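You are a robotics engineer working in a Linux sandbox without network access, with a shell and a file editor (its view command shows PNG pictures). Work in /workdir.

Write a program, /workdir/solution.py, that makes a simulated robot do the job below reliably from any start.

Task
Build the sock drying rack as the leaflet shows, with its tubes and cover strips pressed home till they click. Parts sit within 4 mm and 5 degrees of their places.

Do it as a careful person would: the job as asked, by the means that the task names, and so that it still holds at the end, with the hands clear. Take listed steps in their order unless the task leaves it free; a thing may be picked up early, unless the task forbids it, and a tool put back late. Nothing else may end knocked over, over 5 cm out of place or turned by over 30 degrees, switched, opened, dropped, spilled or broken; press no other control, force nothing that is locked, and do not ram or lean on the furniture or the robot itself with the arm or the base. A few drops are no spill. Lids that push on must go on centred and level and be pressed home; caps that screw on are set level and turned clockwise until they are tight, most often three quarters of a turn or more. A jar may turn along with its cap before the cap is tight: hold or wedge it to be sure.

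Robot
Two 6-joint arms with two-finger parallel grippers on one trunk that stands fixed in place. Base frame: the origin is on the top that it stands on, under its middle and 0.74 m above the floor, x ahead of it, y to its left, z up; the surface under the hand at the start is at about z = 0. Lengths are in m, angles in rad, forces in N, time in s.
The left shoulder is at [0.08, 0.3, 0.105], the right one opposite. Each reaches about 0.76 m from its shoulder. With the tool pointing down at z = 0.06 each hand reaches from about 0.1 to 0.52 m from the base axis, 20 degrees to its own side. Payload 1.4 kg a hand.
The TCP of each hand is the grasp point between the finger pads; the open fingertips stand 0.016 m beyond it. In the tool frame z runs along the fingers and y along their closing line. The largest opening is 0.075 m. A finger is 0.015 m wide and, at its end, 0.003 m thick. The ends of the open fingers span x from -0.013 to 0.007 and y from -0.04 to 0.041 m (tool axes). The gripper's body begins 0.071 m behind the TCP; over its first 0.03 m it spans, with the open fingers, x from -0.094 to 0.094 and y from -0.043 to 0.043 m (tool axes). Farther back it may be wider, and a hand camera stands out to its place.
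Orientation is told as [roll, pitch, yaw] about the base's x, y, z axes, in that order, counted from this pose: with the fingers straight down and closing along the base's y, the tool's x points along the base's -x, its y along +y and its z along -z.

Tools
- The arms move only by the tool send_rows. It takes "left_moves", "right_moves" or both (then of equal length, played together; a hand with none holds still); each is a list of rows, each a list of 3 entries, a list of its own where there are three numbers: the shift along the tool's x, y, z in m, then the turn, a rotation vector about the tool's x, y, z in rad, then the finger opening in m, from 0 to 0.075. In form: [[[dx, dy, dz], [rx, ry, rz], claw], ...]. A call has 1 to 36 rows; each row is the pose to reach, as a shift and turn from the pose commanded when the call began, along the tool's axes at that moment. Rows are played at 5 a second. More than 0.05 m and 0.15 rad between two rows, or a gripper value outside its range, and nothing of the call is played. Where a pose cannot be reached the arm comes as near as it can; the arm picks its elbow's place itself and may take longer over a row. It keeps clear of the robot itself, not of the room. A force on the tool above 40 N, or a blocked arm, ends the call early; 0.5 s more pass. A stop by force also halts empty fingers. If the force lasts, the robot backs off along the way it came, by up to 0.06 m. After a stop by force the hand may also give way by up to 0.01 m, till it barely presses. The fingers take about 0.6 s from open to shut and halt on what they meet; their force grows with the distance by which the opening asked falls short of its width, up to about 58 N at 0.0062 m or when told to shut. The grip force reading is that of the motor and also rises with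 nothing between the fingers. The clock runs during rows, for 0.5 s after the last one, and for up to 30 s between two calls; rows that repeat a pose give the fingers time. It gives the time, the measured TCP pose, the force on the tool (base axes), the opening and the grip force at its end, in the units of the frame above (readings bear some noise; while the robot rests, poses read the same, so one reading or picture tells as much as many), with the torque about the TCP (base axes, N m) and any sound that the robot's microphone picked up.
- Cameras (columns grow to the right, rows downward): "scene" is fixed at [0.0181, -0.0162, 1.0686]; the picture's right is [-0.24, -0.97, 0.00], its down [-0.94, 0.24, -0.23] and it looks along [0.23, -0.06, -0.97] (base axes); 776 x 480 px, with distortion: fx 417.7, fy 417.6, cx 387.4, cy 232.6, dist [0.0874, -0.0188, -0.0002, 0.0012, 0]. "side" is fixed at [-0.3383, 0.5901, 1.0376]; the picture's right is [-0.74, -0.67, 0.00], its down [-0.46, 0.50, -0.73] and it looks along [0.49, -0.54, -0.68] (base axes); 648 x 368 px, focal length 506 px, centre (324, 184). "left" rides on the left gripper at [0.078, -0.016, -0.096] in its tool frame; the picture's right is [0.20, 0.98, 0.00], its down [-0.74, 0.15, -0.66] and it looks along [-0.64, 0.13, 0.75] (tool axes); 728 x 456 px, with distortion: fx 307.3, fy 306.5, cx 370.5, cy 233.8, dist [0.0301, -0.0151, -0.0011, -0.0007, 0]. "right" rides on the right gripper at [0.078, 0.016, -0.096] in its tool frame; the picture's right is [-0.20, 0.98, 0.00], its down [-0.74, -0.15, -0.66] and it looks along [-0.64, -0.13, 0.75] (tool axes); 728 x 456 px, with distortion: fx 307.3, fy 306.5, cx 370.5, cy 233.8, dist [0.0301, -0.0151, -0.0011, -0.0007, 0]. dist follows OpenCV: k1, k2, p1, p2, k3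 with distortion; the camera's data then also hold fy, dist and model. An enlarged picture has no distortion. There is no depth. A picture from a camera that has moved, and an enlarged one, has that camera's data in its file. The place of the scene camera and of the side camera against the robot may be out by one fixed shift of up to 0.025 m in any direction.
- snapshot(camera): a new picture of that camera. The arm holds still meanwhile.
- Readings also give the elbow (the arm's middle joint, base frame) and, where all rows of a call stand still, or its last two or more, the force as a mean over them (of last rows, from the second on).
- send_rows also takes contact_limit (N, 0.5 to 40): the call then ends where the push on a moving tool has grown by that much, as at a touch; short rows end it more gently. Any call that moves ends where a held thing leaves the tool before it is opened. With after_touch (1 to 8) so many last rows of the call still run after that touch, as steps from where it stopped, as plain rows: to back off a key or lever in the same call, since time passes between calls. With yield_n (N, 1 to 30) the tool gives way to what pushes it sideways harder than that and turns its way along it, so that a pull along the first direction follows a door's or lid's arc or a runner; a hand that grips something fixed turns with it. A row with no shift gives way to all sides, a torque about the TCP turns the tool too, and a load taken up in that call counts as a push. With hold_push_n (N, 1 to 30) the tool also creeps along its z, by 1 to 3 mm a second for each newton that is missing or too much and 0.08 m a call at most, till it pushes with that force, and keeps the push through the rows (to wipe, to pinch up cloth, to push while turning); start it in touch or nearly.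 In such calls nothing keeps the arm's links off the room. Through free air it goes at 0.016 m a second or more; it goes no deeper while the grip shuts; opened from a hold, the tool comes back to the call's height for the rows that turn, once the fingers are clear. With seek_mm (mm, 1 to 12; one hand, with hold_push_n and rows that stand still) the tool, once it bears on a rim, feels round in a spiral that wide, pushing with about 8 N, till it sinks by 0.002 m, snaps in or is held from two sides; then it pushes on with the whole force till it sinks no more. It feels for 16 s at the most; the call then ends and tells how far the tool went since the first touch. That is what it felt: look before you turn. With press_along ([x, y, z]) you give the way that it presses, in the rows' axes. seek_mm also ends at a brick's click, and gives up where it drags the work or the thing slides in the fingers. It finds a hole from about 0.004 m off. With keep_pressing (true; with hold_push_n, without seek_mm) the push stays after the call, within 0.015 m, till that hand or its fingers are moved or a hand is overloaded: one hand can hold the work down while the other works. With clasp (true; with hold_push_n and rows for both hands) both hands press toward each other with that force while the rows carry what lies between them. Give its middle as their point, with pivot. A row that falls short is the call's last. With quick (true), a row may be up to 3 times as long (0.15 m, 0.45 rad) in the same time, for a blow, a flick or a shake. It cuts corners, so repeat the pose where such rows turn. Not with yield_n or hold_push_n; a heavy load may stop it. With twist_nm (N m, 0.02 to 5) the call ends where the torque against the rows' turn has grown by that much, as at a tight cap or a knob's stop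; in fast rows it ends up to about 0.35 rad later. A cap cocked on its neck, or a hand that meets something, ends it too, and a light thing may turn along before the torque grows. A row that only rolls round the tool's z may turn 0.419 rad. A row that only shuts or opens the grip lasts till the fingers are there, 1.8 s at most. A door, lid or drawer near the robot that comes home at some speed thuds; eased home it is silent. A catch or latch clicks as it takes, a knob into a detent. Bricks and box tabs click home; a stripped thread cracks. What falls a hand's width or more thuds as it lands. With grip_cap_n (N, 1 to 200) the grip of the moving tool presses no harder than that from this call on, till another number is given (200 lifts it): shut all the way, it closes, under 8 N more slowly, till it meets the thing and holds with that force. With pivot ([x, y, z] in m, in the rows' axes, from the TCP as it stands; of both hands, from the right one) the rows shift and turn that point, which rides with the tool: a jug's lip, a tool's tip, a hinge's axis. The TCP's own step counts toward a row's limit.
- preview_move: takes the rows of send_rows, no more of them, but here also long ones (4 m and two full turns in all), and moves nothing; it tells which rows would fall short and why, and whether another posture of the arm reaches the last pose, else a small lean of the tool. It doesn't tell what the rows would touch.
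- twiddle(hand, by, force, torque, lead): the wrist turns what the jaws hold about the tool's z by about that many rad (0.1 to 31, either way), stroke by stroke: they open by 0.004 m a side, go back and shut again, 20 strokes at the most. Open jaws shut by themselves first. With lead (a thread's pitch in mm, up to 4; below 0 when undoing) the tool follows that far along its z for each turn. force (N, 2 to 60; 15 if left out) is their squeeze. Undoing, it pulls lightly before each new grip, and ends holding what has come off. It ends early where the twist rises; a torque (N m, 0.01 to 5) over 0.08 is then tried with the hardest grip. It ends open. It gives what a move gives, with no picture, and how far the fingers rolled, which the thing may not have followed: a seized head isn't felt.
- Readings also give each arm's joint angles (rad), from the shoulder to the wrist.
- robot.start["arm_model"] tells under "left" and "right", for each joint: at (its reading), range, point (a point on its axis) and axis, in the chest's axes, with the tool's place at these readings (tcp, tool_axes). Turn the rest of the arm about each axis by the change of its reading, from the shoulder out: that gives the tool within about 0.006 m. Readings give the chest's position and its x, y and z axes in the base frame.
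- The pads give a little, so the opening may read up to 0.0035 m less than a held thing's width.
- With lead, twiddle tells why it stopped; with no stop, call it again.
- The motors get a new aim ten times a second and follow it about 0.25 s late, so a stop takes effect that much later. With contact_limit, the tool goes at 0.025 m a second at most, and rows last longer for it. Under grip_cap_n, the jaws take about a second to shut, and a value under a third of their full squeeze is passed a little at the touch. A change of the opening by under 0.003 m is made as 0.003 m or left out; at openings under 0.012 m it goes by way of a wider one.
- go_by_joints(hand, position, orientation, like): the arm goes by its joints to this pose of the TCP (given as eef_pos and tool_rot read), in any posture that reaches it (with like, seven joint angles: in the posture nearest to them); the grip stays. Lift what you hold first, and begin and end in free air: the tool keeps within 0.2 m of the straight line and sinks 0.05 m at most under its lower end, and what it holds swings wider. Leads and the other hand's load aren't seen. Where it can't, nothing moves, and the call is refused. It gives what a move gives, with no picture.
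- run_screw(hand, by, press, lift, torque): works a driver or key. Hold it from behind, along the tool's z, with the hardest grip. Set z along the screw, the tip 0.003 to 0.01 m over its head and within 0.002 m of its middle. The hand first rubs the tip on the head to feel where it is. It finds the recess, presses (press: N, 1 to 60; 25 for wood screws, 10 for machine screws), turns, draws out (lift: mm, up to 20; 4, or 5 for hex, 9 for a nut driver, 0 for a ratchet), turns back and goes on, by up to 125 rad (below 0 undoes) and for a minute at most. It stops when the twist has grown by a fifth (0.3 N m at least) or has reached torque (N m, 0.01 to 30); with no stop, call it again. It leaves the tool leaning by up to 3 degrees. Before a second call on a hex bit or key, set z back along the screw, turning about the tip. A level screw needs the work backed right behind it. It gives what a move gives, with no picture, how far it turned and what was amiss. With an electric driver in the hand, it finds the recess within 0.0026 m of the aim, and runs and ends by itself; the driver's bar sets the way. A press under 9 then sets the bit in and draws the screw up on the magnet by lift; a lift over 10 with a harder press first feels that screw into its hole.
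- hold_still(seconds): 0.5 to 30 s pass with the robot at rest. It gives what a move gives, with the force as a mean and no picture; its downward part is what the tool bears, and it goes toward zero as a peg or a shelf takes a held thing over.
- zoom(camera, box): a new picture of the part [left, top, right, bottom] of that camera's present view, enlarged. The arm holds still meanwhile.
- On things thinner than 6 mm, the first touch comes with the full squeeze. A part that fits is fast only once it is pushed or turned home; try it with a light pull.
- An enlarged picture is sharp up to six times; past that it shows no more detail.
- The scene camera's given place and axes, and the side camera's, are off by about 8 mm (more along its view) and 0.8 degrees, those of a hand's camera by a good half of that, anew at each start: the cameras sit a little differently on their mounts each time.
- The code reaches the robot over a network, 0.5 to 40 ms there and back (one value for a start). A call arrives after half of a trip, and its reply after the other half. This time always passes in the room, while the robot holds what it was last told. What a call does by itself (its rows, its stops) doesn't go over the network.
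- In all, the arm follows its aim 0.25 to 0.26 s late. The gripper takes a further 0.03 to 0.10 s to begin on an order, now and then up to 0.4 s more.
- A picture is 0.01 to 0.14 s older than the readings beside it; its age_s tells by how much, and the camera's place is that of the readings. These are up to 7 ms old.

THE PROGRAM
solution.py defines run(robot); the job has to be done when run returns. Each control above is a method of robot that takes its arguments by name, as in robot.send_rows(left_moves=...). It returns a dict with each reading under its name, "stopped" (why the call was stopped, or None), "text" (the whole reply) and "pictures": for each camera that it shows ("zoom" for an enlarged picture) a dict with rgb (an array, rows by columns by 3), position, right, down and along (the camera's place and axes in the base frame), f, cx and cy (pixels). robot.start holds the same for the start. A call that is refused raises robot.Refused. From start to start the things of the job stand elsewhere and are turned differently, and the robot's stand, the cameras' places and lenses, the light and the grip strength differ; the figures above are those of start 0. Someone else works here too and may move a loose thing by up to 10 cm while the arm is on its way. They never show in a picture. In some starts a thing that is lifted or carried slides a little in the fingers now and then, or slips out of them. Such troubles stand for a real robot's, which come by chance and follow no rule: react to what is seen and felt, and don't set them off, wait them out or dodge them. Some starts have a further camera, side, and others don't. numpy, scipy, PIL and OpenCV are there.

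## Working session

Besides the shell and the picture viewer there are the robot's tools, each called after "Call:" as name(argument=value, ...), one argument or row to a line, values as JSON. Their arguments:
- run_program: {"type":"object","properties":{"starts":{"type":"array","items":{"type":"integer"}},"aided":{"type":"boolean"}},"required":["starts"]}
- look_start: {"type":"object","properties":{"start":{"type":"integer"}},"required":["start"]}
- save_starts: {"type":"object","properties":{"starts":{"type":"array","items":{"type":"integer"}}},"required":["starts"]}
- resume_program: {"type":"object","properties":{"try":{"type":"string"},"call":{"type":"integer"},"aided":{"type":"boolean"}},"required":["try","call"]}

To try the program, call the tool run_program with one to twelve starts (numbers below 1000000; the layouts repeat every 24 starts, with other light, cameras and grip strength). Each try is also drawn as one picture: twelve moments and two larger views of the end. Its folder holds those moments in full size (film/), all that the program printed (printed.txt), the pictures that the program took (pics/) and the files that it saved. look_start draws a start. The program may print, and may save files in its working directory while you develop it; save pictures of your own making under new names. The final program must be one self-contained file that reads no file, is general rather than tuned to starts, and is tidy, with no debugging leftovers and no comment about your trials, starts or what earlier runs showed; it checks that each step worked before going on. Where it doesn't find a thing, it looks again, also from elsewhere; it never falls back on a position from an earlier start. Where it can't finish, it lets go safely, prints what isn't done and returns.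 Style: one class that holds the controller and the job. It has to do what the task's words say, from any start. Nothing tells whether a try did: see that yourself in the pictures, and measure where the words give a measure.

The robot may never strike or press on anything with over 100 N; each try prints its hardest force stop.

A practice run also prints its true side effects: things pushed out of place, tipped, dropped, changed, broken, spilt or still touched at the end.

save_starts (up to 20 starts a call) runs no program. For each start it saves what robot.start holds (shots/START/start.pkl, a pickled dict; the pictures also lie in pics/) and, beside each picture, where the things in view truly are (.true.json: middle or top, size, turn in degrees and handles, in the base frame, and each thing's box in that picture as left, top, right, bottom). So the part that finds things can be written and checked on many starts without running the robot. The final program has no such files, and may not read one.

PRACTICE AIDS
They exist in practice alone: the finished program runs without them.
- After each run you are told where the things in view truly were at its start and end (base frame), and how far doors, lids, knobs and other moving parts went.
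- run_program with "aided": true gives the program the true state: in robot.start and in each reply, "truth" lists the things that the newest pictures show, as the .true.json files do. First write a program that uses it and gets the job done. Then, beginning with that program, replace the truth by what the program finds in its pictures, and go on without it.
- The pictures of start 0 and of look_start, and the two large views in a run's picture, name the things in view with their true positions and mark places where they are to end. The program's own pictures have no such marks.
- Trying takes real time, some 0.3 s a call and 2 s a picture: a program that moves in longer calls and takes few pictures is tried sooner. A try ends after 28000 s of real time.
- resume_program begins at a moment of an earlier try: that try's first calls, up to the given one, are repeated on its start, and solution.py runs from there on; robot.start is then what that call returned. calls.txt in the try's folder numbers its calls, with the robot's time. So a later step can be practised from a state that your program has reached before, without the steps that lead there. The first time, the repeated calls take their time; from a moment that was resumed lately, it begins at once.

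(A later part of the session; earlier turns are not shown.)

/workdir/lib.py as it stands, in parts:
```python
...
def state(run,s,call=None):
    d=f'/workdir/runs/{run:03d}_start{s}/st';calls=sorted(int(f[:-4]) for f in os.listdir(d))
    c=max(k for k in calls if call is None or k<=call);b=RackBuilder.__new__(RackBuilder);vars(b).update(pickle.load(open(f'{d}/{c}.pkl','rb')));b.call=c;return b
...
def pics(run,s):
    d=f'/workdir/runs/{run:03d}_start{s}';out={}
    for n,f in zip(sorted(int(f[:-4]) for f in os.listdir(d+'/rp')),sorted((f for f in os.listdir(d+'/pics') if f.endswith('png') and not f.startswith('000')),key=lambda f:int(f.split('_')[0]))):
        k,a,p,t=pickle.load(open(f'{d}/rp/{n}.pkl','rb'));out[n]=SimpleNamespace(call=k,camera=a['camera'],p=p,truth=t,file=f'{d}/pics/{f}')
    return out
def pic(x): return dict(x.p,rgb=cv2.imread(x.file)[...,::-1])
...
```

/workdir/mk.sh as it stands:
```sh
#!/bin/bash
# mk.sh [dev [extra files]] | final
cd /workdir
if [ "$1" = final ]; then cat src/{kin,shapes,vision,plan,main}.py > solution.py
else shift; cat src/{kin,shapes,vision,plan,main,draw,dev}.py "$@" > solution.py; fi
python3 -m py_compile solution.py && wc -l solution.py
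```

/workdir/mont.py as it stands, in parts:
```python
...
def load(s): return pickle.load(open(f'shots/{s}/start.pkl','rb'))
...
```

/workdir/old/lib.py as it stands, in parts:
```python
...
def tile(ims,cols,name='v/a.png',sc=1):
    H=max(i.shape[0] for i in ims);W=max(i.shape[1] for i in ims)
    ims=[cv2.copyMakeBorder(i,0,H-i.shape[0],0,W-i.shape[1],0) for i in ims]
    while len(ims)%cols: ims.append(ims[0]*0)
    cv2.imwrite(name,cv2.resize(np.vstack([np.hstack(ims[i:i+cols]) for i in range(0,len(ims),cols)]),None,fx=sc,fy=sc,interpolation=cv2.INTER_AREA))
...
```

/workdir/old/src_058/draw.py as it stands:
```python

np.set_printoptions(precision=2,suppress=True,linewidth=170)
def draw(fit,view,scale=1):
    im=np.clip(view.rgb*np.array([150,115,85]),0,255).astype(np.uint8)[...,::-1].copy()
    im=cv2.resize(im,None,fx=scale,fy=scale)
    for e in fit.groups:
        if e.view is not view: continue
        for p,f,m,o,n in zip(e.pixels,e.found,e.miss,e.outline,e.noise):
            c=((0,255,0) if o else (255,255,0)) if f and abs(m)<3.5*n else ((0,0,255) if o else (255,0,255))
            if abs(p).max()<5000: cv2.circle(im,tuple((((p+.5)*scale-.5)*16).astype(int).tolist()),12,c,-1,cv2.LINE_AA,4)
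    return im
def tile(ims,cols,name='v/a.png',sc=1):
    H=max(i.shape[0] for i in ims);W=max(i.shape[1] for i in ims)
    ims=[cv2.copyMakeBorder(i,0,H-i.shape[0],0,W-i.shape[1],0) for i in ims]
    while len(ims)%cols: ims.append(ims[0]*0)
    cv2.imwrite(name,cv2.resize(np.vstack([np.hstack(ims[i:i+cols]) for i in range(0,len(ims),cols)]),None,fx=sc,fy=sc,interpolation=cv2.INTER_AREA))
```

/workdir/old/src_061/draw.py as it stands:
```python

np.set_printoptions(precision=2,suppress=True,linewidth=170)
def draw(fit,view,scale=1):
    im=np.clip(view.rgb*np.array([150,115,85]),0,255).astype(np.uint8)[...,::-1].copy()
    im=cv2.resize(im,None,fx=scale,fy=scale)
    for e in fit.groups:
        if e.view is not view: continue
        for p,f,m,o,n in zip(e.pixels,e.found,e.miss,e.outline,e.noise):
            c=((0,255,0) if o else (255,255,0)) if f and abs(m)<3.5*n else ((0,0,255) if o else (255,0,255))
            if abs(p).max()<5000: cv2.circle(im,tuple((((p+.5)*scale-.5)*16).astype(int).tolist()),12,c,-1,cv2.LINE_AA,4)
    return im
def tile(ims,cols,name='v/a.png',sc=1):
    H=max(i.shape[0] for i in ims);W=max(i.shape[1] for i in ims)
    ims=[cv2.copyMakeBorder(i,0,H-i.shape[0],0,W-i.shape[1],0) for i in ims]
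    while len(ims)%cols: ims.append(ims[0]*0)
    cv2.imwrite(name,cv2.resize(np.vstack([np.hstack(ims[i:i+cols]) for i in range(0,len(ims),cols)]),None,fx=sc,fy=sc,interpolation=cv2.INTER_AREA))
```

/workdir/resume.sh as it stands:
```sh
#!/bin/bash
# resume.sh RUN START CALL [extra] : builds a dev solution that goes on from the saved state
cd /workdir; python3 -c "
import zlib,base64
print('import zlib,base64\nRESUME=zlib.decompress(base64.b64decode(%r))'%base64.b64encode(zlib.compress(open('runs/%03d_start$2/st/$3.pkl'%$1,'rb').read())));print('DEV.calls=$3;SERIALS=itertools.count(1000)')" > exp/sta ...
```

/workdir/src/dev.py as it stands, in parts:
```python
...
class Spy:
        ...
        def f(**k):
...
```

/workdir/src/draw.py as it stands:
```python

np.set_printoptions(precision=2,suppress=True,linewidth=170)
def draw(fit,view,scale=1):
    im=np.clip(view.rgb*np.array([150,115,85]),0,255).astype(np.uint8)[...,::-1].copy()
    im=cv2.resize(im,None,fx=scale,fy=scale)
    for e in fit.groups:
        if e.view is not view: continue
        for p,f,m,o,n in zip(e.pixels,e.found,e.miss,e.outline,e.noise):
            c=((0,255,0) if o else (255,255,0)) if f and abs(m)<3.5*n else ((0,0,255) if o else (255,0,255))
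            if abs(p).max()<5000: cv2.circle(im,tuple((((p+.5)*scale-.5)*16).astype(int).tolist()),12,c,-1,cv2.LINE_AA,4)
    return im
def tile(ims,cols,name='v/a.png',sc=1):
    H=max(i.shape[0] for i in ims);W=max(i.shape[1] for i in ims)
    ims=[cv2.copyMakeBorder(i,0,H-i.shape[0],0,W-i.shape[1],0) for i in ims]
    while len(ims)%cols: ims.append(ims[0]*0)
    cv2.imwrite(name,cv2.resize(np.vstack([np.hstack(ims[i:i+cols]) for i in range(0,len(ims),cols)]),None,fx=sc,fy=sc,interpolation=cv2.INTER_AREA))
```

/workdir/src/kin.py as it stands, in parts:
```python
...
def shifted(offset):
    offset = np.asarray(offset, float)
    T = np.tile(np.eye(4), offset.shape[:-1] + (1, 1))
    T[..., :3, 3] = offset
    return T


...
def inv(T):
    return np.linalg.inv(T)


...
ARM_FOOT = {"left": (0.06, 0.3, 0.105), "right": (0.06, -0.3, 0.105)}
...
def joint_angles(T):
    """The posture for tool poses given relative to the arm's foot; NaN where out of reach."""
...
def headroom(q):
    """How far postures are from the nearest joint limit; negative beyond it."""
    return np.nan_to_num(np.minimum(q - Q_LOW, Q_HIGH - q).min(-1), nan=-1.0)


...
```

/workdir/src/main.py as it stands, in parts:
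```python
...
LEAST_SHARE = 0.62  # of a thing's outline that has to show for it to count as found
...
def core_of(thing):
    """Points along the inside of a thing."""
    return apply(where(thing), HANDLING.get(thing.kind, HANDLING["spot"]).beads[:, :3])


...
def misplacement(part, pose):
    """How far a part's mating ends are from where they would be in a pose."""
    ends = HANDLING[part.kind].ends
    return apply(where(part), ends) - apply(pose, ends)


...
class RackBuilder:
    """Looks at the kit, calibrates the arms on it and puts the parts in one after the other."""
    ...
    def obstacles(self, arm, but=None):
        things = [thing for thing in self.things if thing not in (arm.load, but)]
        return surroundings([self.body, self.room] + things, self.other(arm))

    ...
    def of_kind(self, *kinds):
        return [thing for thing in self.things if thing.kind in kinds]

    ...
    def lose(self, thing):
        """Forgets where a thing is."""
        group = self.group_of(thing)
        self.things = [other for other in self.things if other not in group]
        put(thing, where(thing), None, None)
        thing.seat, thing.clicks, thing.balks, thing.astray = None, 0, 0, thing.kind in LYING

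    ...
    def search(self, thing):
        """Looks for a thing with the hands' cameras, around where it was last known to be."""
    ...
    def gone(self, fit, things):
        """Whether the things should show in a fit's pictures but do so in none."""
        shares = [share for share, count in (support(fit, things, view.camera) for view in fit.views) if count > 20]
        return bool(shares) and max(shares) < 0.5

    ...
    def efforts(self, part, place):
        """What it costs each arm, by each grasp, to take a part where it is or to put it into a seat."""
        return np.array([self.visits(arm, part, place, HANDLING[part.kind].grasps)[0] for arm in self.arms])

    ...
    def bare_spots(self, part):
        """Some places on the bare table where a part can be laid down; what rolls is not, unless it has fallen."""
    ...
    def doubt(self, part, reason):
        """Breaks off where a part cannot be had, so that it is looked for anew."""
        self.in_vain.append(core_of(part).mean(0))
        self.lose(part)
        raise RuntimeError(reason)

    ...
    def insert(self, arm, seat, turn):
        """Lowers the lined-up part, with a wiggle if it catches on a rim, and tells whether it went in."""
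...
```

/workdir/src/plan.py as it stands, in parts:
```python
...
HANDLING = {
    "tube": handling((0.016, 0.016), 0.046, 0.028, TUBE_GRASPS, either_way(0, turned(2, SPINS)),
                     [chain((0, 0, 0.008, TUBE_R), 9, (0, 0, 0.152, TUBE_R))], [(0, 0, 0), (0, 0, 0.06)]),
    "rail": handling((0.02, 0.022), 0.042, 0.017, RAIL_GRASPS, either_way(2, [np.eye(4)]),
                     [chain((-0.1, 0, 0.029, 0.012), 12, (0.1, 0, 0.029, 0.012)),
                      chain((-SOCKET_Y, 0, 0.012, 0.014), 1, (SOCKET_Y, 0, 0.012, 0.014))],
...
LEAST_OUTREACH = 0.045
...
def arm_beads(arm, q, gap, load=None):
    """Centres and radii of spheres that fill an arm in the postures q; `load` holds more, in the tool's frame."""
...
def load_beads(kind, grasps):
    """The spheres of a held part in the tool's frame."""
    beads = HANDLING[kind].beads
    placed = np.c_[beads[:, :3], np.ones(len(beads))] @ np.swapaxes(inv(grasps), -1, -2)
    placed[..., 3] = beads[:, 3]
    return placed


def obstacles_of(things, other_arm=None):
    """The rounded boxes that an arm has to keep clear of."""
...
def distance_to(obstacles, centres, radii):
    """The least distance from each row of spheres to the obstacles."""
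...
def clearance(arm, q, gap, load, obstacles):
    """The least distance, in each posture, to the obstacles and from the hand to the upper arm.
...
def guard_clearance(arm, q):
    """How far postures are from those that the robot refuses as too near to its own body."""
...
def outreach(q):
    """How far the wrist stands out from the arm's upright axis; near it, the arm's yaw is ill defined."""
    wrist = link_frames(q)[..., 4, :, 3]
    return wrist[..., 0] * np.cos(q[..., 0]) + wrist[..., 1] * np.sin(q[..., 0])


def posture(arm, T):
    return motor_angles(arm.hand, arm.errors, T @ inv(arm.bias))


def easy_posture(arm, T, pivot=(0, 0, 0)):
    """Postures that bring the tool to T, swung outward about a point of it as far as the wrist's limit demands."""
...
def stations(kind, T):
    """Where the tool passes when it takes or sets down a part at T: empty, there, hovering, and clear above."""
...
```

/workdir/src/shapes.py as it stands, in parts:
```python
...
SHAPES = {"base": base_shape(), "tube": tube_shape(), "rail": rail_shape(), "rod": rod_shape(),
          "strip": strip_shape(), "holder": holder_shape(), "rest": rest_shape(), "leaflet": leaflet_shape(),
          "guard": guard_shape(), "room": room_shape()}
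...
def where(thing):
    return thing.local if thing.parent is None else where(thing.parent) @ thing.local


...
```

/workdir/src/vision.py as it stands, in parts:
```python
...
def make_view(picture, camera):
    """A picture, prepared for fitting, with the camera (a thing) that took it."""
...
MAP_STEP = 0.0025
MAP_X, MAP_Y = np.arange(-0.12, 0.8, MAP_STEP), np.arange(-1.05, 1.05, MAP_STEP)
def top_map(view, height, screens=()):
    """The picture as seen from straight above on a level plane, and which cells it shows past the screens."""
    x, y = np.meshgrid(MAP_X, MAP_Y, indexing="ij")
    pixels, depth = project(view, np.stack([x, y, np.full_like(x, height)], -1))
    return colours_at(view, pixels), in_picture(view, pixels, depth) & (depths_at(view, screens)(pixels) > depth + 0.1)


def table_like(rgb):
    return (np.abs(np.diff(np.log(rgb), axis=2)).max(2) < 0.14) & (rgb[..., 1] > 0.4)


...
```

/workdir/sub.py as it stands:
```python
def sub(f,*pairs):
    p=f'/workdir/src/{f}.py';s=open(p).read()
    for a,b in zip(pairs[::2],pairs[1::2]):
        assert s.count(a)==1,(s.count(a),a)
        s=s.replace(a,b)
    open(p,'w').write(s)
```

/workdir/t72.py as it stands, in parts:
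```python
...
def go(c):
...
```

```bash
cd /workdir && python3 - <<'E'
import pickle,numpy as np
np.set_printoptions(precision=0,suppress=True)
R=pickle.load(open('t72.pkl','rb'))
print([ (c,o) for c,o in R if isinstance(o,str)][:4], sum(isinstance(o,list) for c,o in R))
print('touching body or leaflet, share>0.55')
for c,o in R:
    if isinstance(o,list):
        for x in o:
            if x[0]>0.55 and (x[2]>0 or x[3]>0): print(c,'share %.2f dist %.0f body %.2f leaflet %.2f'%(x[0],x[1]*1000,x[2],x[3]),x[4])
print('false ones elsewhere')
for c,o in R:
    if isinstance(o,list):
        t=max([x[0] for x in o if x[1]<0.03]+[0]);f=max([x for x in o if x[1]>=0.03 and x[2]<=.3 and x[3]<=.3]+[(0,)],key=lambda x:x[0])
        if f[0]>0.62: print(c,'true %.2f false %.2f dist %.0f'%(t,f[0],f[1]*1000),f[4])
E
```

```text
[((47, 10, 227, 'tube'), "ValueError('operands could not be broadcast together with shapes (481,776,3) (480,776,3) ')"), ((47, 10, 286, 'tube'), "ValueError('operands could not be broadcast together with shapes (481,776,3) (480,776,3) ')"), ((47, 10, 320, 'tube'), "ValueError('operands could not be broadcast together with shapes (481,776,3) (480,776,3) ')"), ((47, 2060, 309, 'tube'), "ValueError('operands could not be broadcast together with shapes (481,776,3) (480,776,3) ')")] 68
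touching body or leaflet, share>0.55
(48, 2060, 121, 'tube') share 0.57 dist 165 body 0.00 leaflet 0.50 [ 581. -116.    7.]
(48, 2060, 121, 'tube') share 0.72 dist 208 body 0.00 leaflet 0.70 [621. -87.   8.]
(57, 13, 906, 'strip') share 0.56 dist 225 body 0.00 leaflet 0.62 [545. 220.  10.]
(57, 13, 943, 'strip') share 0.56 dist 224 body 0.00 leaflet 0.62 [545. 220.  10.]
(60, 9000, 605, 'strip') share 0.64 dist 448 body 0.00 leaflet 0.69 [ 557. -116.   10.]
(61, 7203, 645, 'strip') share 0.58 dist 297 body 0.00 leaflet 0.46 [ 514. -255.   10.]
(61, 7203, 741, 'strip') share 0.75 dist 286 body 0.00 leaflet 0.38 [ 490. -254.   10.]
(61, 7212, 183, 'tube') share 0.70 dist 128 body 0.00 leaflet 0.70 [ 499. -427.   13.]
(61, 7212, 183, 'tube') share 0.82 dist 5 body 0.10 leaflet 0.00 [ 173. -263.   23.]
(61, 7212, 222, 'tube') share 0.62 dist 98 body 0.00 leaflet 0.40 [ 453. -434.    9.]
(61, 7212, 222, 'tube') share 0.81 dist 5 body 0.10 leaflet 0.00 [ 173. -263.   23.]
(61, 7212, 268, 'tube') share 0.60 dist 98 body 0.00 leaflet 0.40 [ 454. -435.    8.]
(61, 7212, 268, 'tube') share 0.84 dist 5 body 0.10 leaflet 0.00 [ 172. -264.   23.]
false ones elsewhere
(47, 2060, 497, 'tube') true 0.00 false 0.81 dist 291 [258. 181. 178.]
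(47, 5, 285, 'rod') true 0.00 false 0.88 dist 387 [ 255. -217.  183.]
(48, 10, 330, 'tube') true 0.21 false 0.88 dist 142 [ 317. -470.   86.]
(48, 2060, 121, 'tube') true 0.00 false 0.72 dist 70 [ 532. -193.   42.]
(49, 10, 522, 'tube') true 0.00 false 0.75 dist 158 [ 164. -247.   86.]
(56, 1, 857, 'strip') true 1.00 false 0.77 dist 158 [544. 244.  54.]
(56, 1, 1227, 'strip') true 1.00 false 0.70 dist 150 [546. 243.  54.]
(56, 11, 751, 'strip') true 0.00 false 0.99 dist 9000 [327. 235.   5.]
(56, 15, 302, 'rail') true 0.98 false 0.65 dist 32 [ 355. -700.   18.]
(57, 13, 906, 'strip') true 0.98 false 0.93 dist 187 [237. 252.  16.]
(57, 13, 943, 'strip') true 0.97 false 0.69 dist 178 [233. 224.  21.]
(57, 14, 811, 'strip') true 1.00 false 0.97 dist 184 [ 215. -285.   18.]
(57, 16, 644, 'strip') true 0.00 false 0.99 dist 37 [ 329. -331.    5.]
(61, 7210, 616, 'strip') true 1.00 false 0.66 dist 35 [ 102. -590.    9.]
(61, 7210, 719, 'strip') true 0.20 false 1.00 dist 30 [ 214. -587.    5.]
(61, 7211, 334, 'rail') true 1.00 false 0.63 dist 35 [ 418. -728.   14.]
(61, 7211, 376, 'rail') true 1.00 false 0.63 dist 35 [ 421. -732.   14.]
(61, 7212, 183, 'tube') true 0.82 false 0.72 dist 64 [ 198. -263.   80.]
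(61, 7212, 222, 'tube') true 0.81 false 0.85 dist 60 [ 193. -262.   77.]
(61, 7212, 268, 'tube') true 0.84 false 0.87 dist 59 [ 192. -263.   77.]
(61, 7215, 640, 'strip') true 0.00 false 0.98 dist 9000 [  52. -677.    5.]
(61, 9000, 467, 'rail') true 0.84 false 0.65 dist 58 [ 378. -179.  213.]
```

```bash
cd /workdir && python3 - <<'E'
import glob,re
# for every pick: what the hand's camera said about the part's kind, and how the pick ended
for f in sorted(glob.glob('runs/0[4-6]*/log.txt')):
    L=open(f).read().split('\n');lost=set()
    for i,l in enumerate(L):
        m=re.search(r'!! LOSE (\w+)',l)
        if m: lost.add(m[1])
        m=re.search(r'\[(\d+).*==== PICK (\w+) (\w+)',l)
        if m and m[3] in lost:
            fit=end=None;err=''
            for k in L[i+1:i+60]:
                if fit is None and ' fit ' in k: fit=k
                if not err and m[3]+' true' in k: err=k[k.index('est-true')+9:]
                if 'TROUBLE' in k: end=k[k.index('Error')+7:][:34];break
                if '==== PLACE' in k or '!! TURN' in k: end='ok';break
            if fit and (end!='ok' and 'slipped' not in str(end) and 'stopped' not in str(end)):
                print(f[5:-8],m[1],m[3],re.findall(m[3]+r' ([\d.]+/\d+)',fit),err,end)
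E
```

```text
047_start10 247 tube ['0.77/121', '0.41/80'] [-207.3  -23.   -73.4] the fingers missed the tube IN ['a
047_start10 286 tube ['0.28/123', '0.73/131'] [-267.7  -13.6  120.4] the fingers missed the tube IN ['a
047_start10 320 tube ['0.51/197', '0.66/137'] [-264.3  -12.7  121.1] the fingers missed the tube IN ['a
047_start10 358 tube ['0.38/72', '0.66/149'] [-267.3  -14.5  107.2] the fingers missed the tube IN ['a
047_start10 393 tube ['0.51/365', '0.69/35'] [-193.5  -21.2   12.4] the fingers missed the tube IN ['a
047_start2060 450 tube ['0.80/265', '0.82/354'] [-25.5 260.   98.6] the tube is no longer where it was
047_start2060 462 tube ['0.54/342', '0.79/237'] [-25.8 262.8  94.5] the fingers missed the tube IN ['a
047_start2060 497 tube ['0.51/345', '0.80/219'] [-22.4 265.4  92.8] the fingers missed the tube IN ['a
047_start2060 534 tube ['0.65/287', '0.81/195'] [-52.3 238.6 103.9] the fingers missed the tube IN ['a
047_start2060 571 tube ['0.70/288', '0.76/141'] [-62.2 232.4 113.5] the fingers missed the tube IN ['a
047_start2060 606 tube ['0.65/281', '0.78/165'] [-50.9 242.2 100.8] the fingers missed the tube IN ['a
047_start2060 642 tube ['0.24/188', '0.76/136'] [-52.5 246.7  96.5] the fingers missed the tube IN ['a
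047_start2060 674 tube ['0.64/284', '0.80/144'] [-48.2 248.   93.3] the fingers missed the tube IN ['a
047_start2060 710 tube ['0.32/212', '0.69/100'] [-47.1 251.1  88. ] the fingers missed the tube IN ['a
047_start2060 744 tube ['0.39/228', '0.69/101'] [-42.9 255.1  86.9] the fingers missed the tube IN ['a
047_start2060 777 tube ['0.36/208', '0.72/103'] [-43.4 258.8  79.4] the fingers missed the tube IN ['a
048_start10 269 tube ['0.80/112', '0.59/89'] [-172.    97.7  -63.5] the fingers missed the tube IN ['a
048_start10 299 tube ['0.77/181', '0.43/126'] [-17.5 -21.4  -4.9] the fingers missed the tube IN ['a
048_start2060 121 tube ['0.67/166', '0.62/319'] [ 34.4  65.  -47.4] the fingers missed the tube IN ['a
048_start5 410 tube ['0.64/151', '0.69/78'] [ 124.6 -134.9  -49.7] the fingers missed the tube IN ['a
049_start10 522 tube ['0.81/66', '0.68/37'] [ -76.4 -235.9 -109.1] the fingers missed the tube IN ['a
049_start10 567 tube ['0.67/330', '0.65/275'] [-1.6 -1.2 74.3] the fingers missed the tube IN ['a
049_start10 654 tube ['0.68/225', '0.78/110'] [ 41.8 -65.  -86.4] the fingers missed the tube IN ['a
049_start10 750 tube ['0.39/110', '0.89/75'] [-71.3 -44.4 -30.2] the tube is no longer where it was
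049_start10 760 tube ['0.69/110', '0.76/254'] [-71.2 -47.7 -30.3] the fingers missed the tube IN ['a
049_start10 798 tube ['0.73/355', '0.76/264'] [-49.4  28.4 -44.3] the fingers missed the tube IN ['a
049_start10 916 tube ['0.55/152', '0.69/337'] [ 35.3 -49.   84.8] the fingers missed the tube IN ['a
049_start10 957 tube ['0.70/301', '0.72/344'] [ 53.9 -40.4  88.2] the fingers missed the tube IN ['a
049_start10 1007 tube ['0.71/273', '0.69/344'] [ 55.1 -39.9  84. ] the fingers missed the tube IN ['a
049_start10 1057 tube ['0.72/285', '0.64/347'] [ 30.3 -48.6  95.8] the fingers missed the tube IN ['a
049_start10 1144 tube ['0.71/271', '0.67/348'] [ 22.7 -49.7  97.5] the fingers missed the tube IN ['a
049_start10 1192 tube ['0.75/292', '0.68/346'] [ 21.6 -50.9  98.9] the fingers missed the tube IN ['a
056_start1 825 strip ['0.95/52', '0.96/66'] [ 0.   8.3 -0.7] the fingers missed the strip IN ['
056_start1 1227 strip ['0.45/87', '0.93/80'] [-2.6  9.5  4.1] the fingers missed the strip IN ['
057_start0 682 strip ['0.79/165', '0.00/15'] [-7.2  6.8  0.1] the strip is no longer where it wa
057_start13 906 strip ['0.96/223', '0.94/84'] [ 1.3  5.  -6.9] the fingers missed the strip IN ['
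061_start7203 702 strip ['0.03/169', '0.12/35'] [ 1.8 -0.2 -0. ] the strip is no longer where it wa
061_start7212 183 tube ['0.72/198'] [20.2 -0.3 55.5] the fingers missed the tube IN ['a
061_start7212 222 tube ['0.71/319'] [25.4  0.6 55.6] the tube is no longer where it was
061_start7212 232 tube ['0.69/317'] [22.7 -3.8 53.8] the tube is no longer where it was
061_start7212 268 tube ['0.74/309'] [16.3  5.2 54.8] the tube is no longer where it was
061_start7212 278 tube ['0.71/346'] [24.3 -1.9 56.1] the tube is no longer where it was
061_start7212 288 tube ['0.78/304', '0.59/133'] [25.6  5.  56.9] the fingers missed the tube IN ['a
061_start7212 398 tube ['0.76/226', '0.51/254'] [-89.4   3.8 111.1] the fingers missed the tube IN ['a
061_start7212 480 tube ['0.71/203', '0.76/152'] [-90.6  29.5 109.3] the fingers missed the tube IN ['a
061_start7212 539 tube ['0.82/149', '0.60/189'] [-96.4  69.6 110.5] the fingers missed the tube IN ['a
061_start9000 467 rail ['0.99/240', '0.75/90'] [0.4 8.8 1.9] the rail is no longer where it was
061_start9000 862 strip ['0.00/175', '0.00/106'] [78.9 38.2 -0. ] the strip is no longer where it wa
061_start9000 872 strip ['0.00/158', '0.01/83'] [170.4  58.1  -0. ] the strip is no longer where it wa
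061_start9000 906 strip ['0.71/72', '0.84/44'] [ 1.4  8.1 -2.7] the strip is no longer where it wa
```

```bash
cd /workdir && PYTHONPATH=. python3 - <<'E'
from sub import sub
sub('main','''        misses = sum(np.linalg.norm(core.mean(0) - spot) < 0.015 for spot in self.in_vain)
        if count < 40 or known or (thing.astray and self.is_impossible(core)):
            return 0, None
        if vague and not thing.astray:
            return min(share, LEAST_SHARE), None
        return share * 0.9 ** misses, view

    def is_impossible(self, core):
        """Whether a part would lie within the robot, or within the leaflet, whose drawings look much like it."""
        def share_within(thing):
            return np.mean(distance_to(obstacles_of([thing]), core[:, None], 0) < 0.001)

        return share_within(self.body) > 0 or any(share_within(leaflet) > 0.3 for leaflet in self.of_kind("leaflet"))
''','''        lookalikes = obstacles_of([self.body] + self.of_kind("leaflet"))
        buried = thing.astray and np.mean(distance_to(lookalikes, core[:, None], 0) < 0.001) > 0.3
        if count < 40 or known or buried:
            return 0, None
        if vague and not thing.astray:
            return min(share, LEAST_SHARE), None
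        doubts = sum(np.linalg.norm(core.mean(0) - spot) < 0.015 for spot in self.in_vain)
        return share * 0.9 ** (doubts + on_end(thing)), view
''')
sub('main','''def doubt_of_guess(thing):''','''def on_end(thing):
    """Whether a thing is a tube that stands free, as a fallen one seldom does."""
    return thing.kind == "tube" and not thing.parent and thing.local[2, 2] > 0.5


def doubt_of_guess(thing):''')
sub('main','''{"x": 12, "y": 12} if thing.local[2, 2] > 0.5 else''','''{"x": 12, "y": 12} if on_end(thing) else''')
sub('main','''[:1 + thing.astray]:''','''[:1 + (thing.astray and thing.kind != "tube")]:''')
sub('main','''        if self.gone(fit, [part]) or np.abs(misplacement(part, expected)).max() > 0.01:
''','''        if self.gone(fit, [part]) and not part.parent:
            self.doubt(part, f"the {part.kind} is gone")
        if self.gone(fit, [part]) or np.abs(misplacement(part, expected)).max() > 0.01:
''')
E
cat > t73.py <<'E'
from lib import *
import glob,re
np.set_printoptions(precision=1,suppress=True)
def bare(size):
    def f(view,points):
        rgb,covered=top_map(view,0)
        d=cv2.distanceTransform(np.uint8(covered&table_like(rgb)),cv2.DIST_L2,5)*MAP_STEP
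        return d[np.searchsorted(MAP_X,points[...,0]),np.searchsorted(MAP_Y,points[...,1])]>size
    return f
old=is_bare
for f in sorted(glob.glob('runs/058*/log.txt')+glob.glob('runs/061*/log.txt')):
    r,s=map(int,re.findall(r'\d+',f));L=open(f).read()
    m=re.search(r'\[(\d+) \d+s\] +(!! TURN |==== LAID)',L)
    if not m: continue
    b=state(r,s,int(m[1]));P=pics(r,s)
    for t in b.kit: t.shape=SHAPES[t.kind]
    n=max(n for n,x in P.items() if x.call=='snapshot' and x.camera=='scene' and n<=b.call and n<int(m[1])-25);b.overview=make_view(pic(P[n]),b.scene)
    p=b.part;out=[]
    for is_bare in (old,bare(.03),bare(.04),bare(.05)):
        b.rng=np.random.default_rng(0);S=b.bare_spots(p);out.append(len(S))
        out.append(sum(np.isfinite(b.efforts(p,x).min(1)).all() for x in S[:20]))
    print(r,s,p.kind,'spots/both-arms of first 20: old %d/%d 30mm %d/%d 40mm %d/%d 50mm %d/%d'%tuple(out),flush=True)
E
time timeout 500 python3 t73.py
```

```text
58 11 rail spots/both-arms of first 20: old 60/4 30mm 60/4 40mm 60/4 50mm 60/4
58 13 strip spots/both-arms of first 20: old 60/11 30mm 60/11 40mm 60/11 50mm 60/11
58 14 strip spots/both-arms of first 20: old 60/17 30mm 60/17 40mm 60/17 50mm 60/17
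58 17 strip spots/both-arms of first 20: old 60/6 30mm 60/6 40mm 60/6 50mm 60/6
58 19 strip spots/both-arms of first 20: old 60/12 30mm 60/12 40mm 60/12 50mm 60/12
58 20 strip spots/both-arms of first 20: old 60/7 30mm 60/7 40mm 60/7 50mm 60/7
58 21 strip spots/both-arms of first 20: old 60/8 30mm 60/8 40mm 60/8 50mm 60/8
58 22 strip spots/both-arms of first 20: old 60/18 30mm 60/18 40mm 60/18 50mm 60/18
58 23 strip spots/both-arms of first 20: old 60/9 30mm 60/9 40mm 60/9 50mm 60/9
58 3 strip spots/both-arms of first 20: old 60/5 30mm 60/5 40mm 60/5 50mm 60/5
61 7206 strip spots/both-arms of first 20: old 60/6 30mm 60/6 40mm 60/6 50mm 60/6
61 7209 strip spots/both-arms of first 20: old 60/10 30mm 60/10 40mm 60/10 50mm 60/10
61 7215 strip spots/both-arms of first 20: old 60/16 30mm 60/16 40mm 60/16 50mm 60/16
61 7219 rail spots/both-arms of first 20: old 60/9 30mm 60/9 40mm 60/9 50mm 60/9
61 7220 strip spots/both-arms of first 20: old 60/9 30mm 60/9 40mm 60/9 50mm 60/9
61 9000 strip spots/both-arms of first 20: old 60/16 30mm 60/16 40mm 60/16 50mm 60/16
real	6m58.449s
user	6m52.169s
sys	0m1.076s
```

```bash
cd /workdir && sed -i 's/^from lib import \*/from lib import *\nimport lib/; s/for is_bare in (old,bare(.03),bare(.04),bare(.05)):/for lib.is_bare in (bare(.035),bare(.05)):/; s/old %d\/%d 30mm %d\/%d 40mm %d\/%d 50mm %d\/%d/35mm %d\/%d 50mm %d\/%d/' t73.py && sed -i "s/^for f in sorted(.*/for f in sorted(glob.glob('runs\/058*\/log.txt')+glob.glob('runs\/061*\/log.txt'))[int(sys.argv[1])::2]:/" t73.py && (timeout 400 python3 t73.py 0 > /tmp/a.txt & timeout 400 python3 t73.py 1 > /tmp/b.txt; wait); sort /tmp/a.txt /tmp/b.txt
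```

```text
58 11 rail spots/both-arms of first 20: 35mm 60/3 50mm 37/3
58 13 strip spots/both-arms of first 20: 35mm 60/11 50mm 60/10
58 14 strip spots/both-arms of first 20: 35mm 38/17 50mm 13/11
58 17 strip spots/both-arms of first 20: 35mm 60/8 50mm 60/8
58 19 strip spots/both-arms of first 20: 35mm 60/12 50mm 60/11
58 20 strip spots/both-arms of first 20: 35mm 60/5 50mm 26/2
58 21 strip spots/both-arms of first 20: 35mm 60/8 50mm 60/8
58 22 strip spots/both-arms of first 20: 35mm 60/17 50mm 60/16
58 23 strip spots/both-arms of first 20: 35mm 60/8 50mm 29/9
58 3 strip spots/both-arms of first 20: 35mm 46/6 50mm 15/7
61 7206 strip spots/both-arms of first 20: 35mm 60/8 50mm 60/6
61 7209 strip spots/both-arms of first 20: 35mm 60/9 50mm 49/11
61 7215 strip spots/both-arms of first 20: 35mm 60/16 50mm 30/16
61 7219 rail spots/both-arms of first 20: 35mm 60/9 50mm 26/16
61 7220 strip spots/both-arms of first 20: 35mm 60/7 50mm 60/3
61 9000 strip spots/both-arms of first 20: 35mm 60/16 50mm 60/17
```

```bash
cd /workdir && PYTHONPATH=. python3 - <<'E'
from sub import sub
sub('vision','''    """Whether the table shows, with nothing on it, around each of the points."""
    rgb, covered = top_map(view, 0)
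    bare = cv2.erode(np.uint8(covered & table_like(rgb)), np.ones((13, 13), np.uint8))
    return bare[np.searchsorted(MAP_X, points[..., 0]), np.searchsorted(MAP_Y, points[..., 1])] > 0
''','''    """Whether the table shows, with nothing on it, so far around each point that a bar may swing as it is gripped."""
    rgb, covered = top_map(view, 0)
    room = MAP_STEP * cv2.distanceTransform(np.uint8(covered & table_like(rgb)), cv2.DIST_L2, 5)
    return room[np.searchsorted(MAP_X, points[..., 0]), np.searchsorted(MAP_Y, points[..., 1])] > 0.045
''')
E
cat > t74.py <<'E'
from t72 import *
import t72
src=open('t72.py').read()
for c in [(61,7212,183,'tube'),(61,7212,222,'tube'),(61,7212,268,'tube'),(60,9000,605,'strip'),(48,2060,121,'tube')]:
    _,o=go(c);print(c,[('%.2f'%x[0],'%.0fmm'%(x[1]*1000)) for x in sorted(o,key=lambda x:-x[0])[:3]])
E
python3 t74.py; python3 t70.py | grep located
python3 - <<'E'
import sys;sys.path.insert(0,'/workdir')
from lib import *
import base64
P=pics(61,7212);n=[n for n,x in P.items() if x.call=='snapshot' and x.camera=='scene' and n>30][0];print('outset',n)
open('/workdir/exp/tube7212.py','w').write('''
import base64
_OUT=dict(%r,rgb=cv2.imdecode(np.frombuffer(base64.b64decode(%r),np.uint8),1)[...,::-1])
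_asm=RackBuilder.assemble
def _again(s):
    for t in s.kit: t.shape=SHAPES[t.kind]
    s.outset=make_view(_OUT,s.scene);s.lose(s.part);s.in_vain=[];_asm(s)
RackBuilder.assemble=_again
_unf=RackBuilder.unfinished
RackBuilder.unfinished=lambda s:[p for p in _unf(s) if p.kind=='tube']
'''%({k:(v.tolist() if hasattr(v,'tolist') else v) for k,v in P[n].p.items()},base64.b64encode(open(P[n].file,'rb').read())))
b=state(61,7212,183);print(b.call,b.part.kind,b.part.astray,b.part.failures)
E
./resume.sh 61 7212 183 exp/tube7212.py
```

```text
(61, 7212, 183, 'tube') [('0.82', '5mm'), ('0.65', '64mm'), ('0.57', '60mm')]
(61, 7212, 222, 'tube') [('0.81', '5mm'), ('0.76', '60mm'), ('0.58', '65mm')]
(61, 7212, 268, 'tube') [('0.84', '5mm'), ('0.78', '59mm'), ('0.63', '64mm')]
(60, 9000, 605, 'strip') [('1.00', '10mm'), ('0.99', '10mm'), ('0.50', '14mm')]
(48, 2060, 121, 'tube') [('0.72', '70mm'), ('0.72', '106mm'), ('0.70', '88mm')]
located False [ 118.5 -424.9   -0. ] effort None
located False [ 118.5 -424.9   -0. ] effort None
located False [ 118.5 -424.9   -0. ] effort None
outset 51
183 tube True 1
2206 solution.py
```

Call:
resume_program(
  try="061_start7212",
  call=183,
  aided=true,
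)

```text
start 7212: the program ran to its end; ended at 779 s after 498 calls; force stops 0; side effects: none; picture: runs/062_start7212/film.png
truly, at the start (base frame, m): rack base middle [0.316, -0.335, 0.017], turned -88.0 degrees; notched rail middle [0.256, -0.635, 0.024], turned 180.0 degrees; notched rail middle [0.33, -0.661, 0.024], turned -9.0 degrees; drying rod middle [0.209, -0.033, 0.023], turned -74.0 degrees; drying rod middle [0.241, -0.024, 0.023], turned -74.0 degrees; drying rod middle [0.274, -0.014, 0.023], turned -74.0 degrees; drying rod middle [0.307, -0.005, 0.023], turned -74.0 degrees; drying rod middle [0.339, 0.005, 0.023], turned -74.0 degrees; drying rod middle [0.372, 0.014, 0.023], turned -74.0 degrees; upright tube middle [0.433, -0.559, 0.085], turned -95.0 degrees; upright tube middle [0.428, -0.619, 0.085], turned -95.0 degrees; upright tube middle [0.423, -0.679, 0.085], turned -95.0 degrees; upright tube middle [0.417, -0.738, 0.085], turned -95.0 degrees; cover strip middle [0.179, -0.608, 0.005], turned 161.0 degrees; cover strip middle [0.031, -0.512, 0.005], turned -14.0 degrees; small hanger middle [0.397, 0.375, 0.005], turned -90.0 degrees
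truly, at the end (base frame, m): rack base middle [0.316, -0.335, 0.017], turned -88.0 degrees; notched rail middle [0.259, -0.635, 0.024], turned -180.0 degrees; notched rail middle [0.33, -0.661, 0.024], turned -9.0 degrees; drying rod middle [0.209, -0.033, 0.023], turned -74.0 degrees; drying rod middle [0.242, -0.023, 0.023], turned -73.0 degrees; drying rod middle [0.274, -0.014, 0.023], turned -74.0 degrees; drying rod middle [0.307, -0.005, 0.023], turned -74.0 degrees; drying rod middle [0.339, 0.005, 0.023], turned -74.0 degrees; drying rod middle [0.372, 0.014, 0.023], turned -74.0 degrees; upright tube middle [0.388, -0.221, 0.086], turned 64.0 degrees; upright tube middle [0.236, -0.226, 0.086], turned -77.0 degrees; upright tube middle [0.173, -0.268, 0.021], turned 105.0 degrees; upright tube middle [0.395, -0.445, 0.086], turned -52.0 degrees; cover strip middle [0.186, -0.706, 0.005], turned 161.0 degrees; cover strip middle [0.031, -0.512, 0.005], turned -14.0 degrees
no hand can get at the tube
no hand can get at the tube
the fingers missed the tube
the fingers missed the tube
no hand can get at the tube
no hand can get at the tube
no hand can get at the tube
the fingers missed the tube
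no hand can get at the tube
real 1069 cpu 189 {'snapshotscene': (26, 47), 'zoomscene': (323, 260), 'go_by_joints': (11, 8), 'send_rows': (83, 245), 'snapshotright': (9, 7), 'zoomleft': (43, 35), 'snapshotleft': (3, 2)}
```

```bash
cd /workdir; ./brief.sh 62; ls runs/062_start7212/st | sort -n | tr '\n' ' '; grep "locate tube" runs/062_start7212/log.txt | cut -c1-150; cat > t75.py <<'E'
from lib import *
np.set_printoptions(precision=1,suppress=True,linewidth=200)
b=state(62,7212,int(sys.argv[1]))
for t in b.kit: t.shape=SHAPES[t.kind]
p=[t for t in b.of_kind('tube') if t.astray][0];print(b.call,core_of(p)[[0,-1]]*1000)
how=HANDLING['tube']
for arm in b.arms:
    obs=b.obstacles(arm,p);T=(where(p)@how.alike[:,None]@how.grasps).reshape(-1,4,4);gi=np.tile(np.arange(len(how.grasps)),len(how.alike))
    able=np.flatnonzero(headroom(joint_angles(inv(shifted(ARM_FOOT[arm.hand]))@T))>-0.1)
    away,at,hover,above=stations('tube',T[able])
    q=np.array([easy_posture(arm,away),posture(arm,at),posture(arm,hover),easy_posture(arm,above)])
    room=headroom(q[1:3]).min(0);good=(room>0.04)&(headroom(q).min(0)>0.01)&(outreach(q).min(0)>LEAST_OUTREACH)
    print(arm.hand,len(T),len(able),good.sum());able,q=able[good],q[:,good]
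    if not len(able): continue
    load=load_beads('tube',how.grasps[gi[able]])
    S=np.array([clearance(arm,q[0],how.opening,None,obs)-.006,clearance(arm,q[1],how.opening,None,obs),clearance(arm,q[3],how.widths[0],load,obs)-.006,np.min([guard_clearance(arm,x) for x in q],0)+.003])
    for i in np.argsort(-S.min(0))[:6]:
        g=how.grasps[gi[able[i]]];print('  ',S[:,i]*1000,'grasp',g[:3,3]*1000,'tcp',T[able[i]][:3,3]*1000,'z',T[able[i]][:3,2],'y',T[able[i]][:3,1])
        c,r=arm_beads(arm,q[1,i][None],how.opening);print('      ',{t.kind:round(float(distance_to(obstacles_of([t]),c,r)[0])*1000,1) for t in [b.body,b.room,b.base]})
E
python3 t75.py 215
```

```text
062_start7212 <184 LOSE tube [ 198.2 -263.3   80. ]> 208:r-tube*. 257:l-tube <257 LOSE tube [ 172.4 -263.3   23.9]> <257 no hand can get at the tube > 341:l-tube <341 LOSE tube [ 699.6 -581.    12.5]> <341 no hand can get at the tube > 428:r-tube <428 wide 66> <437 LOSE tube [ 264.9 -607.7    6.3]> <437 the fingers missed the tube > <444 LOSE strip [ 175.1 -599.     5. ]> 472:r-tube <478 LOSE tube [ 190.  -264.    79.8]> <478 the fingers missed the tube > 505:l-tube <505 LOSE tube [ 171.8 -258.7   22.3]> <505 no hand can get at the tube > 530:l-tube <530 LOSE tube [ 172.9 -262.7   22.2]> <530 no hand can get at the tube > 555:l-tube <555 LOSE tube [ 174.4 -262.4   23.3]> <555 no hand can get at the tube > 641:r-tube <651 LOSE tube [ 313.5 -180.4   16.3]> <651 the fingers missed the tube > 681:l-tube <681 LOSE tube [ 171.8 -258.7   22.7]> <681 no hand can get at the tube >
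208.pkl 257.pkl 341.pkl 428.pkl 472.pkl 505.pkl 530.pkl 555.pkl 641.pkl 681.pkl [208 0s] locate tube True tube true [ 173. -268.   21.] tilt 100 est-true [-0.6  4.7  2.9]
[281 428s] locate tube False tube true [ 173. -268.   21.] tilt 100 est-true [-0.6  4.7  2.9]
[303 448s] locate tube False tube true [ 173. -268.   21.] tilt 100 est-true [-0.6  4.7  2.9]
[323 461s] locate tube False tube true [ 173. -268.   21.] tilt 100 est-true [-0.6  4.7  2.9]
[339 478s] locate tube True tube true [ 395. -445.   86.] tilt 0 est-true [ 304.6 -136.   -73.5]
[364 494s] locate tube False tube true [ 395. -445.   86.] tilt 0 est-true [ 304.6 -136.   -73.5]
[386 515s] locate tube False tube true [ 395. -445.   86.] tilt 0 est-true [ 304.6 -136.   -73.5]
[407 528s] locate tube False tube true [ 395. -445.   86.] tilt 0 est-true [ 304.6 -136.   -73.5]
[426 546s] locate tube True tube true [ 395. -445.   86.] tilt 0 est-true [-129.5 -156.6  -79.1]
[472 593s] locate tube True tube true [ 236. -226.   86.] tilt 0 est-true [-44.1 -39.7  -6. ]
[505 623s] locate tube True tube true [ 173. -268.   21.] tilt 100 est-true [-1.2  9.3  1.3]
[530 623s] locate tube True tube true [ 173. -268.   21.] tilt 100 est-true [-0.1  5.3  1.2]
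[555 623s] locate tube True tube true [ 173. -268.   21.] tilt 100 est-true [1.4 5.6 2.3]
[580 623s] locate tube False tube true [ 173. -268.   21.] tilt 100 est-true [1.4 5.6 2.3]
[602 687s] locate tube False tube true [ 173. -268.   21.] tilt 100 est-true [1.4 5.6 2.3]
[623 700s] locate tube False tube true [ 173. -268.   21.] tilt 100 est-true [1.4 5.6 2.3]
[639 717s] locate tube True tube true [ 388. -221.   86.] tilt 0 est-true [-73.8  41.  -67.7]
[681 772s] locate tube True tube true [ 173. -268.   21.] tilt 100 est-true [-1.2  9.3  1.7]
208 [[ 106.  -291.    24.5]
 [ 238.9 -235.6   23.3]]
left 3120 590 409
   [ 36.4   5.7 -27.   37.9] grasp [-8.5  0.  90. ] tcp [ 180.7 -257.    31.9] z [-0.2 -0.4 -0.9] y [-0.4  0.9 -0.3]
       {'body': 13.5, 'room': 11.6, 'base': 5.7}
   [ 20.7   2.5 -27.   50.9] grasp [ 8.5  0.  90. ] tcp [ 180.7 -257.    31.9] z [-0.5 -0.5 -0.7] y [ 0.4 -0.9  0.3]
       {'body': 41.0, 'room': 11.9, 'base': 2.5}
   [ 16.2   6.1 -27.   57.2] grasp [  8.5   0.  115. ] tcp [ 203.8 -247.4   31.7] z [-0.4 -0.4 -0.8] y [ 0.4 -0.9  0.3]
       {'body': 41.0, 'room': 10.9, 'base': 6.1}
   [-17.6 -14.2 -27.3 -24.6] grasp [ 8.5  0.  90. ] tcp [ 160.  -259.5   25.8] z [ 0.6 -0.8 -0.2] y [-0.1  0.2 -1. ]
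       {'body': -14.2, 'room': -5.3, 'base': 21.5}
   [-11.6 -21.7 -27.3 -14.6] grasp [ 8.5  0.  90. ] tcp [ 160.2 -260.    27.5] z [ 0.6 -0.7 -0.4] y [-0.2  0.4 -0.9]
       {'body': -21.7, 'room': -1.0, 'base': 25.7}
   [-15.3 -21.5 -27.3 -18.8] grasp [  8.5   0.  115. ] tcp [ 201.5 -242.1   25.4] z [ 0.4 -0.9 -0.2] y [ 0.1 -0.2  1. ]
       {'body': -16.0, 'room': -5.5, 'base': -1.6}
right 3120 1386 385
   [ 16.9 -13.  -21.1 -20.4] grasp [ 8.5  0.  90. ] tcp [ 183.9 -264.7   30.1] z [-0.3  0.6 -0.7] y [ 0.3 -0.7 -0.7]
       {'body': -13.0, 'room': 3.7, 'base': 6.6}
   [  0.1  -2.3 -23.7  35.9] grasp [-8.5  0.  90. ] tcp [ 184.3 -265.8   28.8] z [-0.5  0.7 -0.6] y [-0.2  0.5  0.8]
       {'body': 41.0, 'room': 0.8, 'base': -2.3}
   [ -8.7  -2.7 -24.1  43. ] grasp [ -8.5   0.  115. ] tcp [ 207.4 -256.1   28.6] z [-0.5  0.7 -0.6] y [-0.2  0.5  0.8]
       {'body': 52.3, 'room': 0.6, 'base': -2.7}
   [ 16.8   0.4 -24.6  26.4] grasp [ 8.5  0.  90. ] tcp [ 165.9 -273.5   29. ] z [-0.3  0.7 -0.6] y [-0.2  0.5  0.8]
       {'body': 20.3, 'room': 1.1, 'base': 0.4}
   [  8.2  -8.7 -24.9  59. ] grasp [ -8.5   0.  115. ] tcp [ 202.6 -244.5   29.9] z [-0.2 -0.7 -0.6] y [-0.3  0.7 -0.7]
       {'body': 74.0, 'room': 3.8, 'base': -8.7}
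   [  8.1  -2.  -25.   52.1] grasp [ -8.5   0.  140. ] tcp [ 230.  -245.4   29.7] z [-0.6  0.4 -0.7] y [-0.3  0.7  0.7]
       {'body': 77.6, 'room': 3.2, 'base': -2.0}
```

```bash
cd /workdir && ./mk.sh final && cp solution.py old/final_063.py && cp -r src old/src_063 && awk 'length>120' solution.py | wc -l && grep -n -E "open\(|pickle|truth|DEV" solution.py; diff old/final_059.py solution.py
```

```text
2073 solution.py
0
759c759
<     """Whether the table shows, with nothing on it, around each of the points."""
---
>     """Whether the table shows, with nothing on it, so far around each point that a bar may swing as it is gripped."""
761,762c761,762
<     bare = cv2.erode(np.uint8(covered & table_like(rgb)), np.ones((13, 13), np.uint8))
<     return bare[np.searchsorted(MAP_X, points[..., 0]), np.searchsorted(MAP_Y, points[..., 1])] > 0
---
>     room = MAP_STEP * cv2.distanceTransform(np.uint8(covered & table_like(rgb)), cv2.DIST_L2, 5)
>     return room[np.searchsorted(MAP_X, points[..., 0]), np.searchsorted(MAP_Y, points[..., 1])] > 0.045
1195a1196,1200
> def on_end(thing):
>     """Whether a thing is a tube that stands free, as a fallen one seldom does."""
>     return thing.kind == "tube" and not thing.parent and thing.local[2, 2] > 0.5
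> 
> 
1204c1209
<     return {"x": 12, "y": 12} if thing.local[2, 2] > 0.5 else {"x": 15, "z": 45, "pitch": 7}
---
>     return {"x": 12, "y": 12} if on_end(thing) else {"x": 15, "z": 45, "pitch": 7}
1428c1433
<         for level in (0, RAIL_LEVEL + RAIL_TOP)[:1 + thing.astray]:
---
>         for level in (0, RAIL_LEVEL + RAIL_TOP)[:1 + (thing.astray and thing.kind != "tube")]:
1449,1451c1454,1456
<         in_body = thing.astray and distance_to(obstacles_of([self.body]), core[None], 0)[0] < 0.001
<         misses = sum(np.linalg.norm(core.mean(0) - spot) < 0.015 for spot in self.in_vain)
<         if count < 40 or known or in_body:
---
>         lookalikes = obstacles_of([self.body] + self.of_kind("leaflet"))
>         buried = thing.astray and np.mean(distance_to(lookalikes, core[:, None], 0) < 0.001) > 0.3
>         if count < 40 or known or buried:
1455c1460,1461
<         return min(share, LEAST_SHARE + (share - LEAST_SHARE) / 2 ** misses), view
---
>         doubts = sum(np.linalg.norm(core.mean(0) - spot) < 0.015 for spot in self.in_vain)
>         return share * 0.9 ** (doubts + on_end(thing)), view
1782a1789,1790
>         if self.gone(fit, [part]) and not part.parent:
>             self.doubt(part, f"the {part.kind} is gone")
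```

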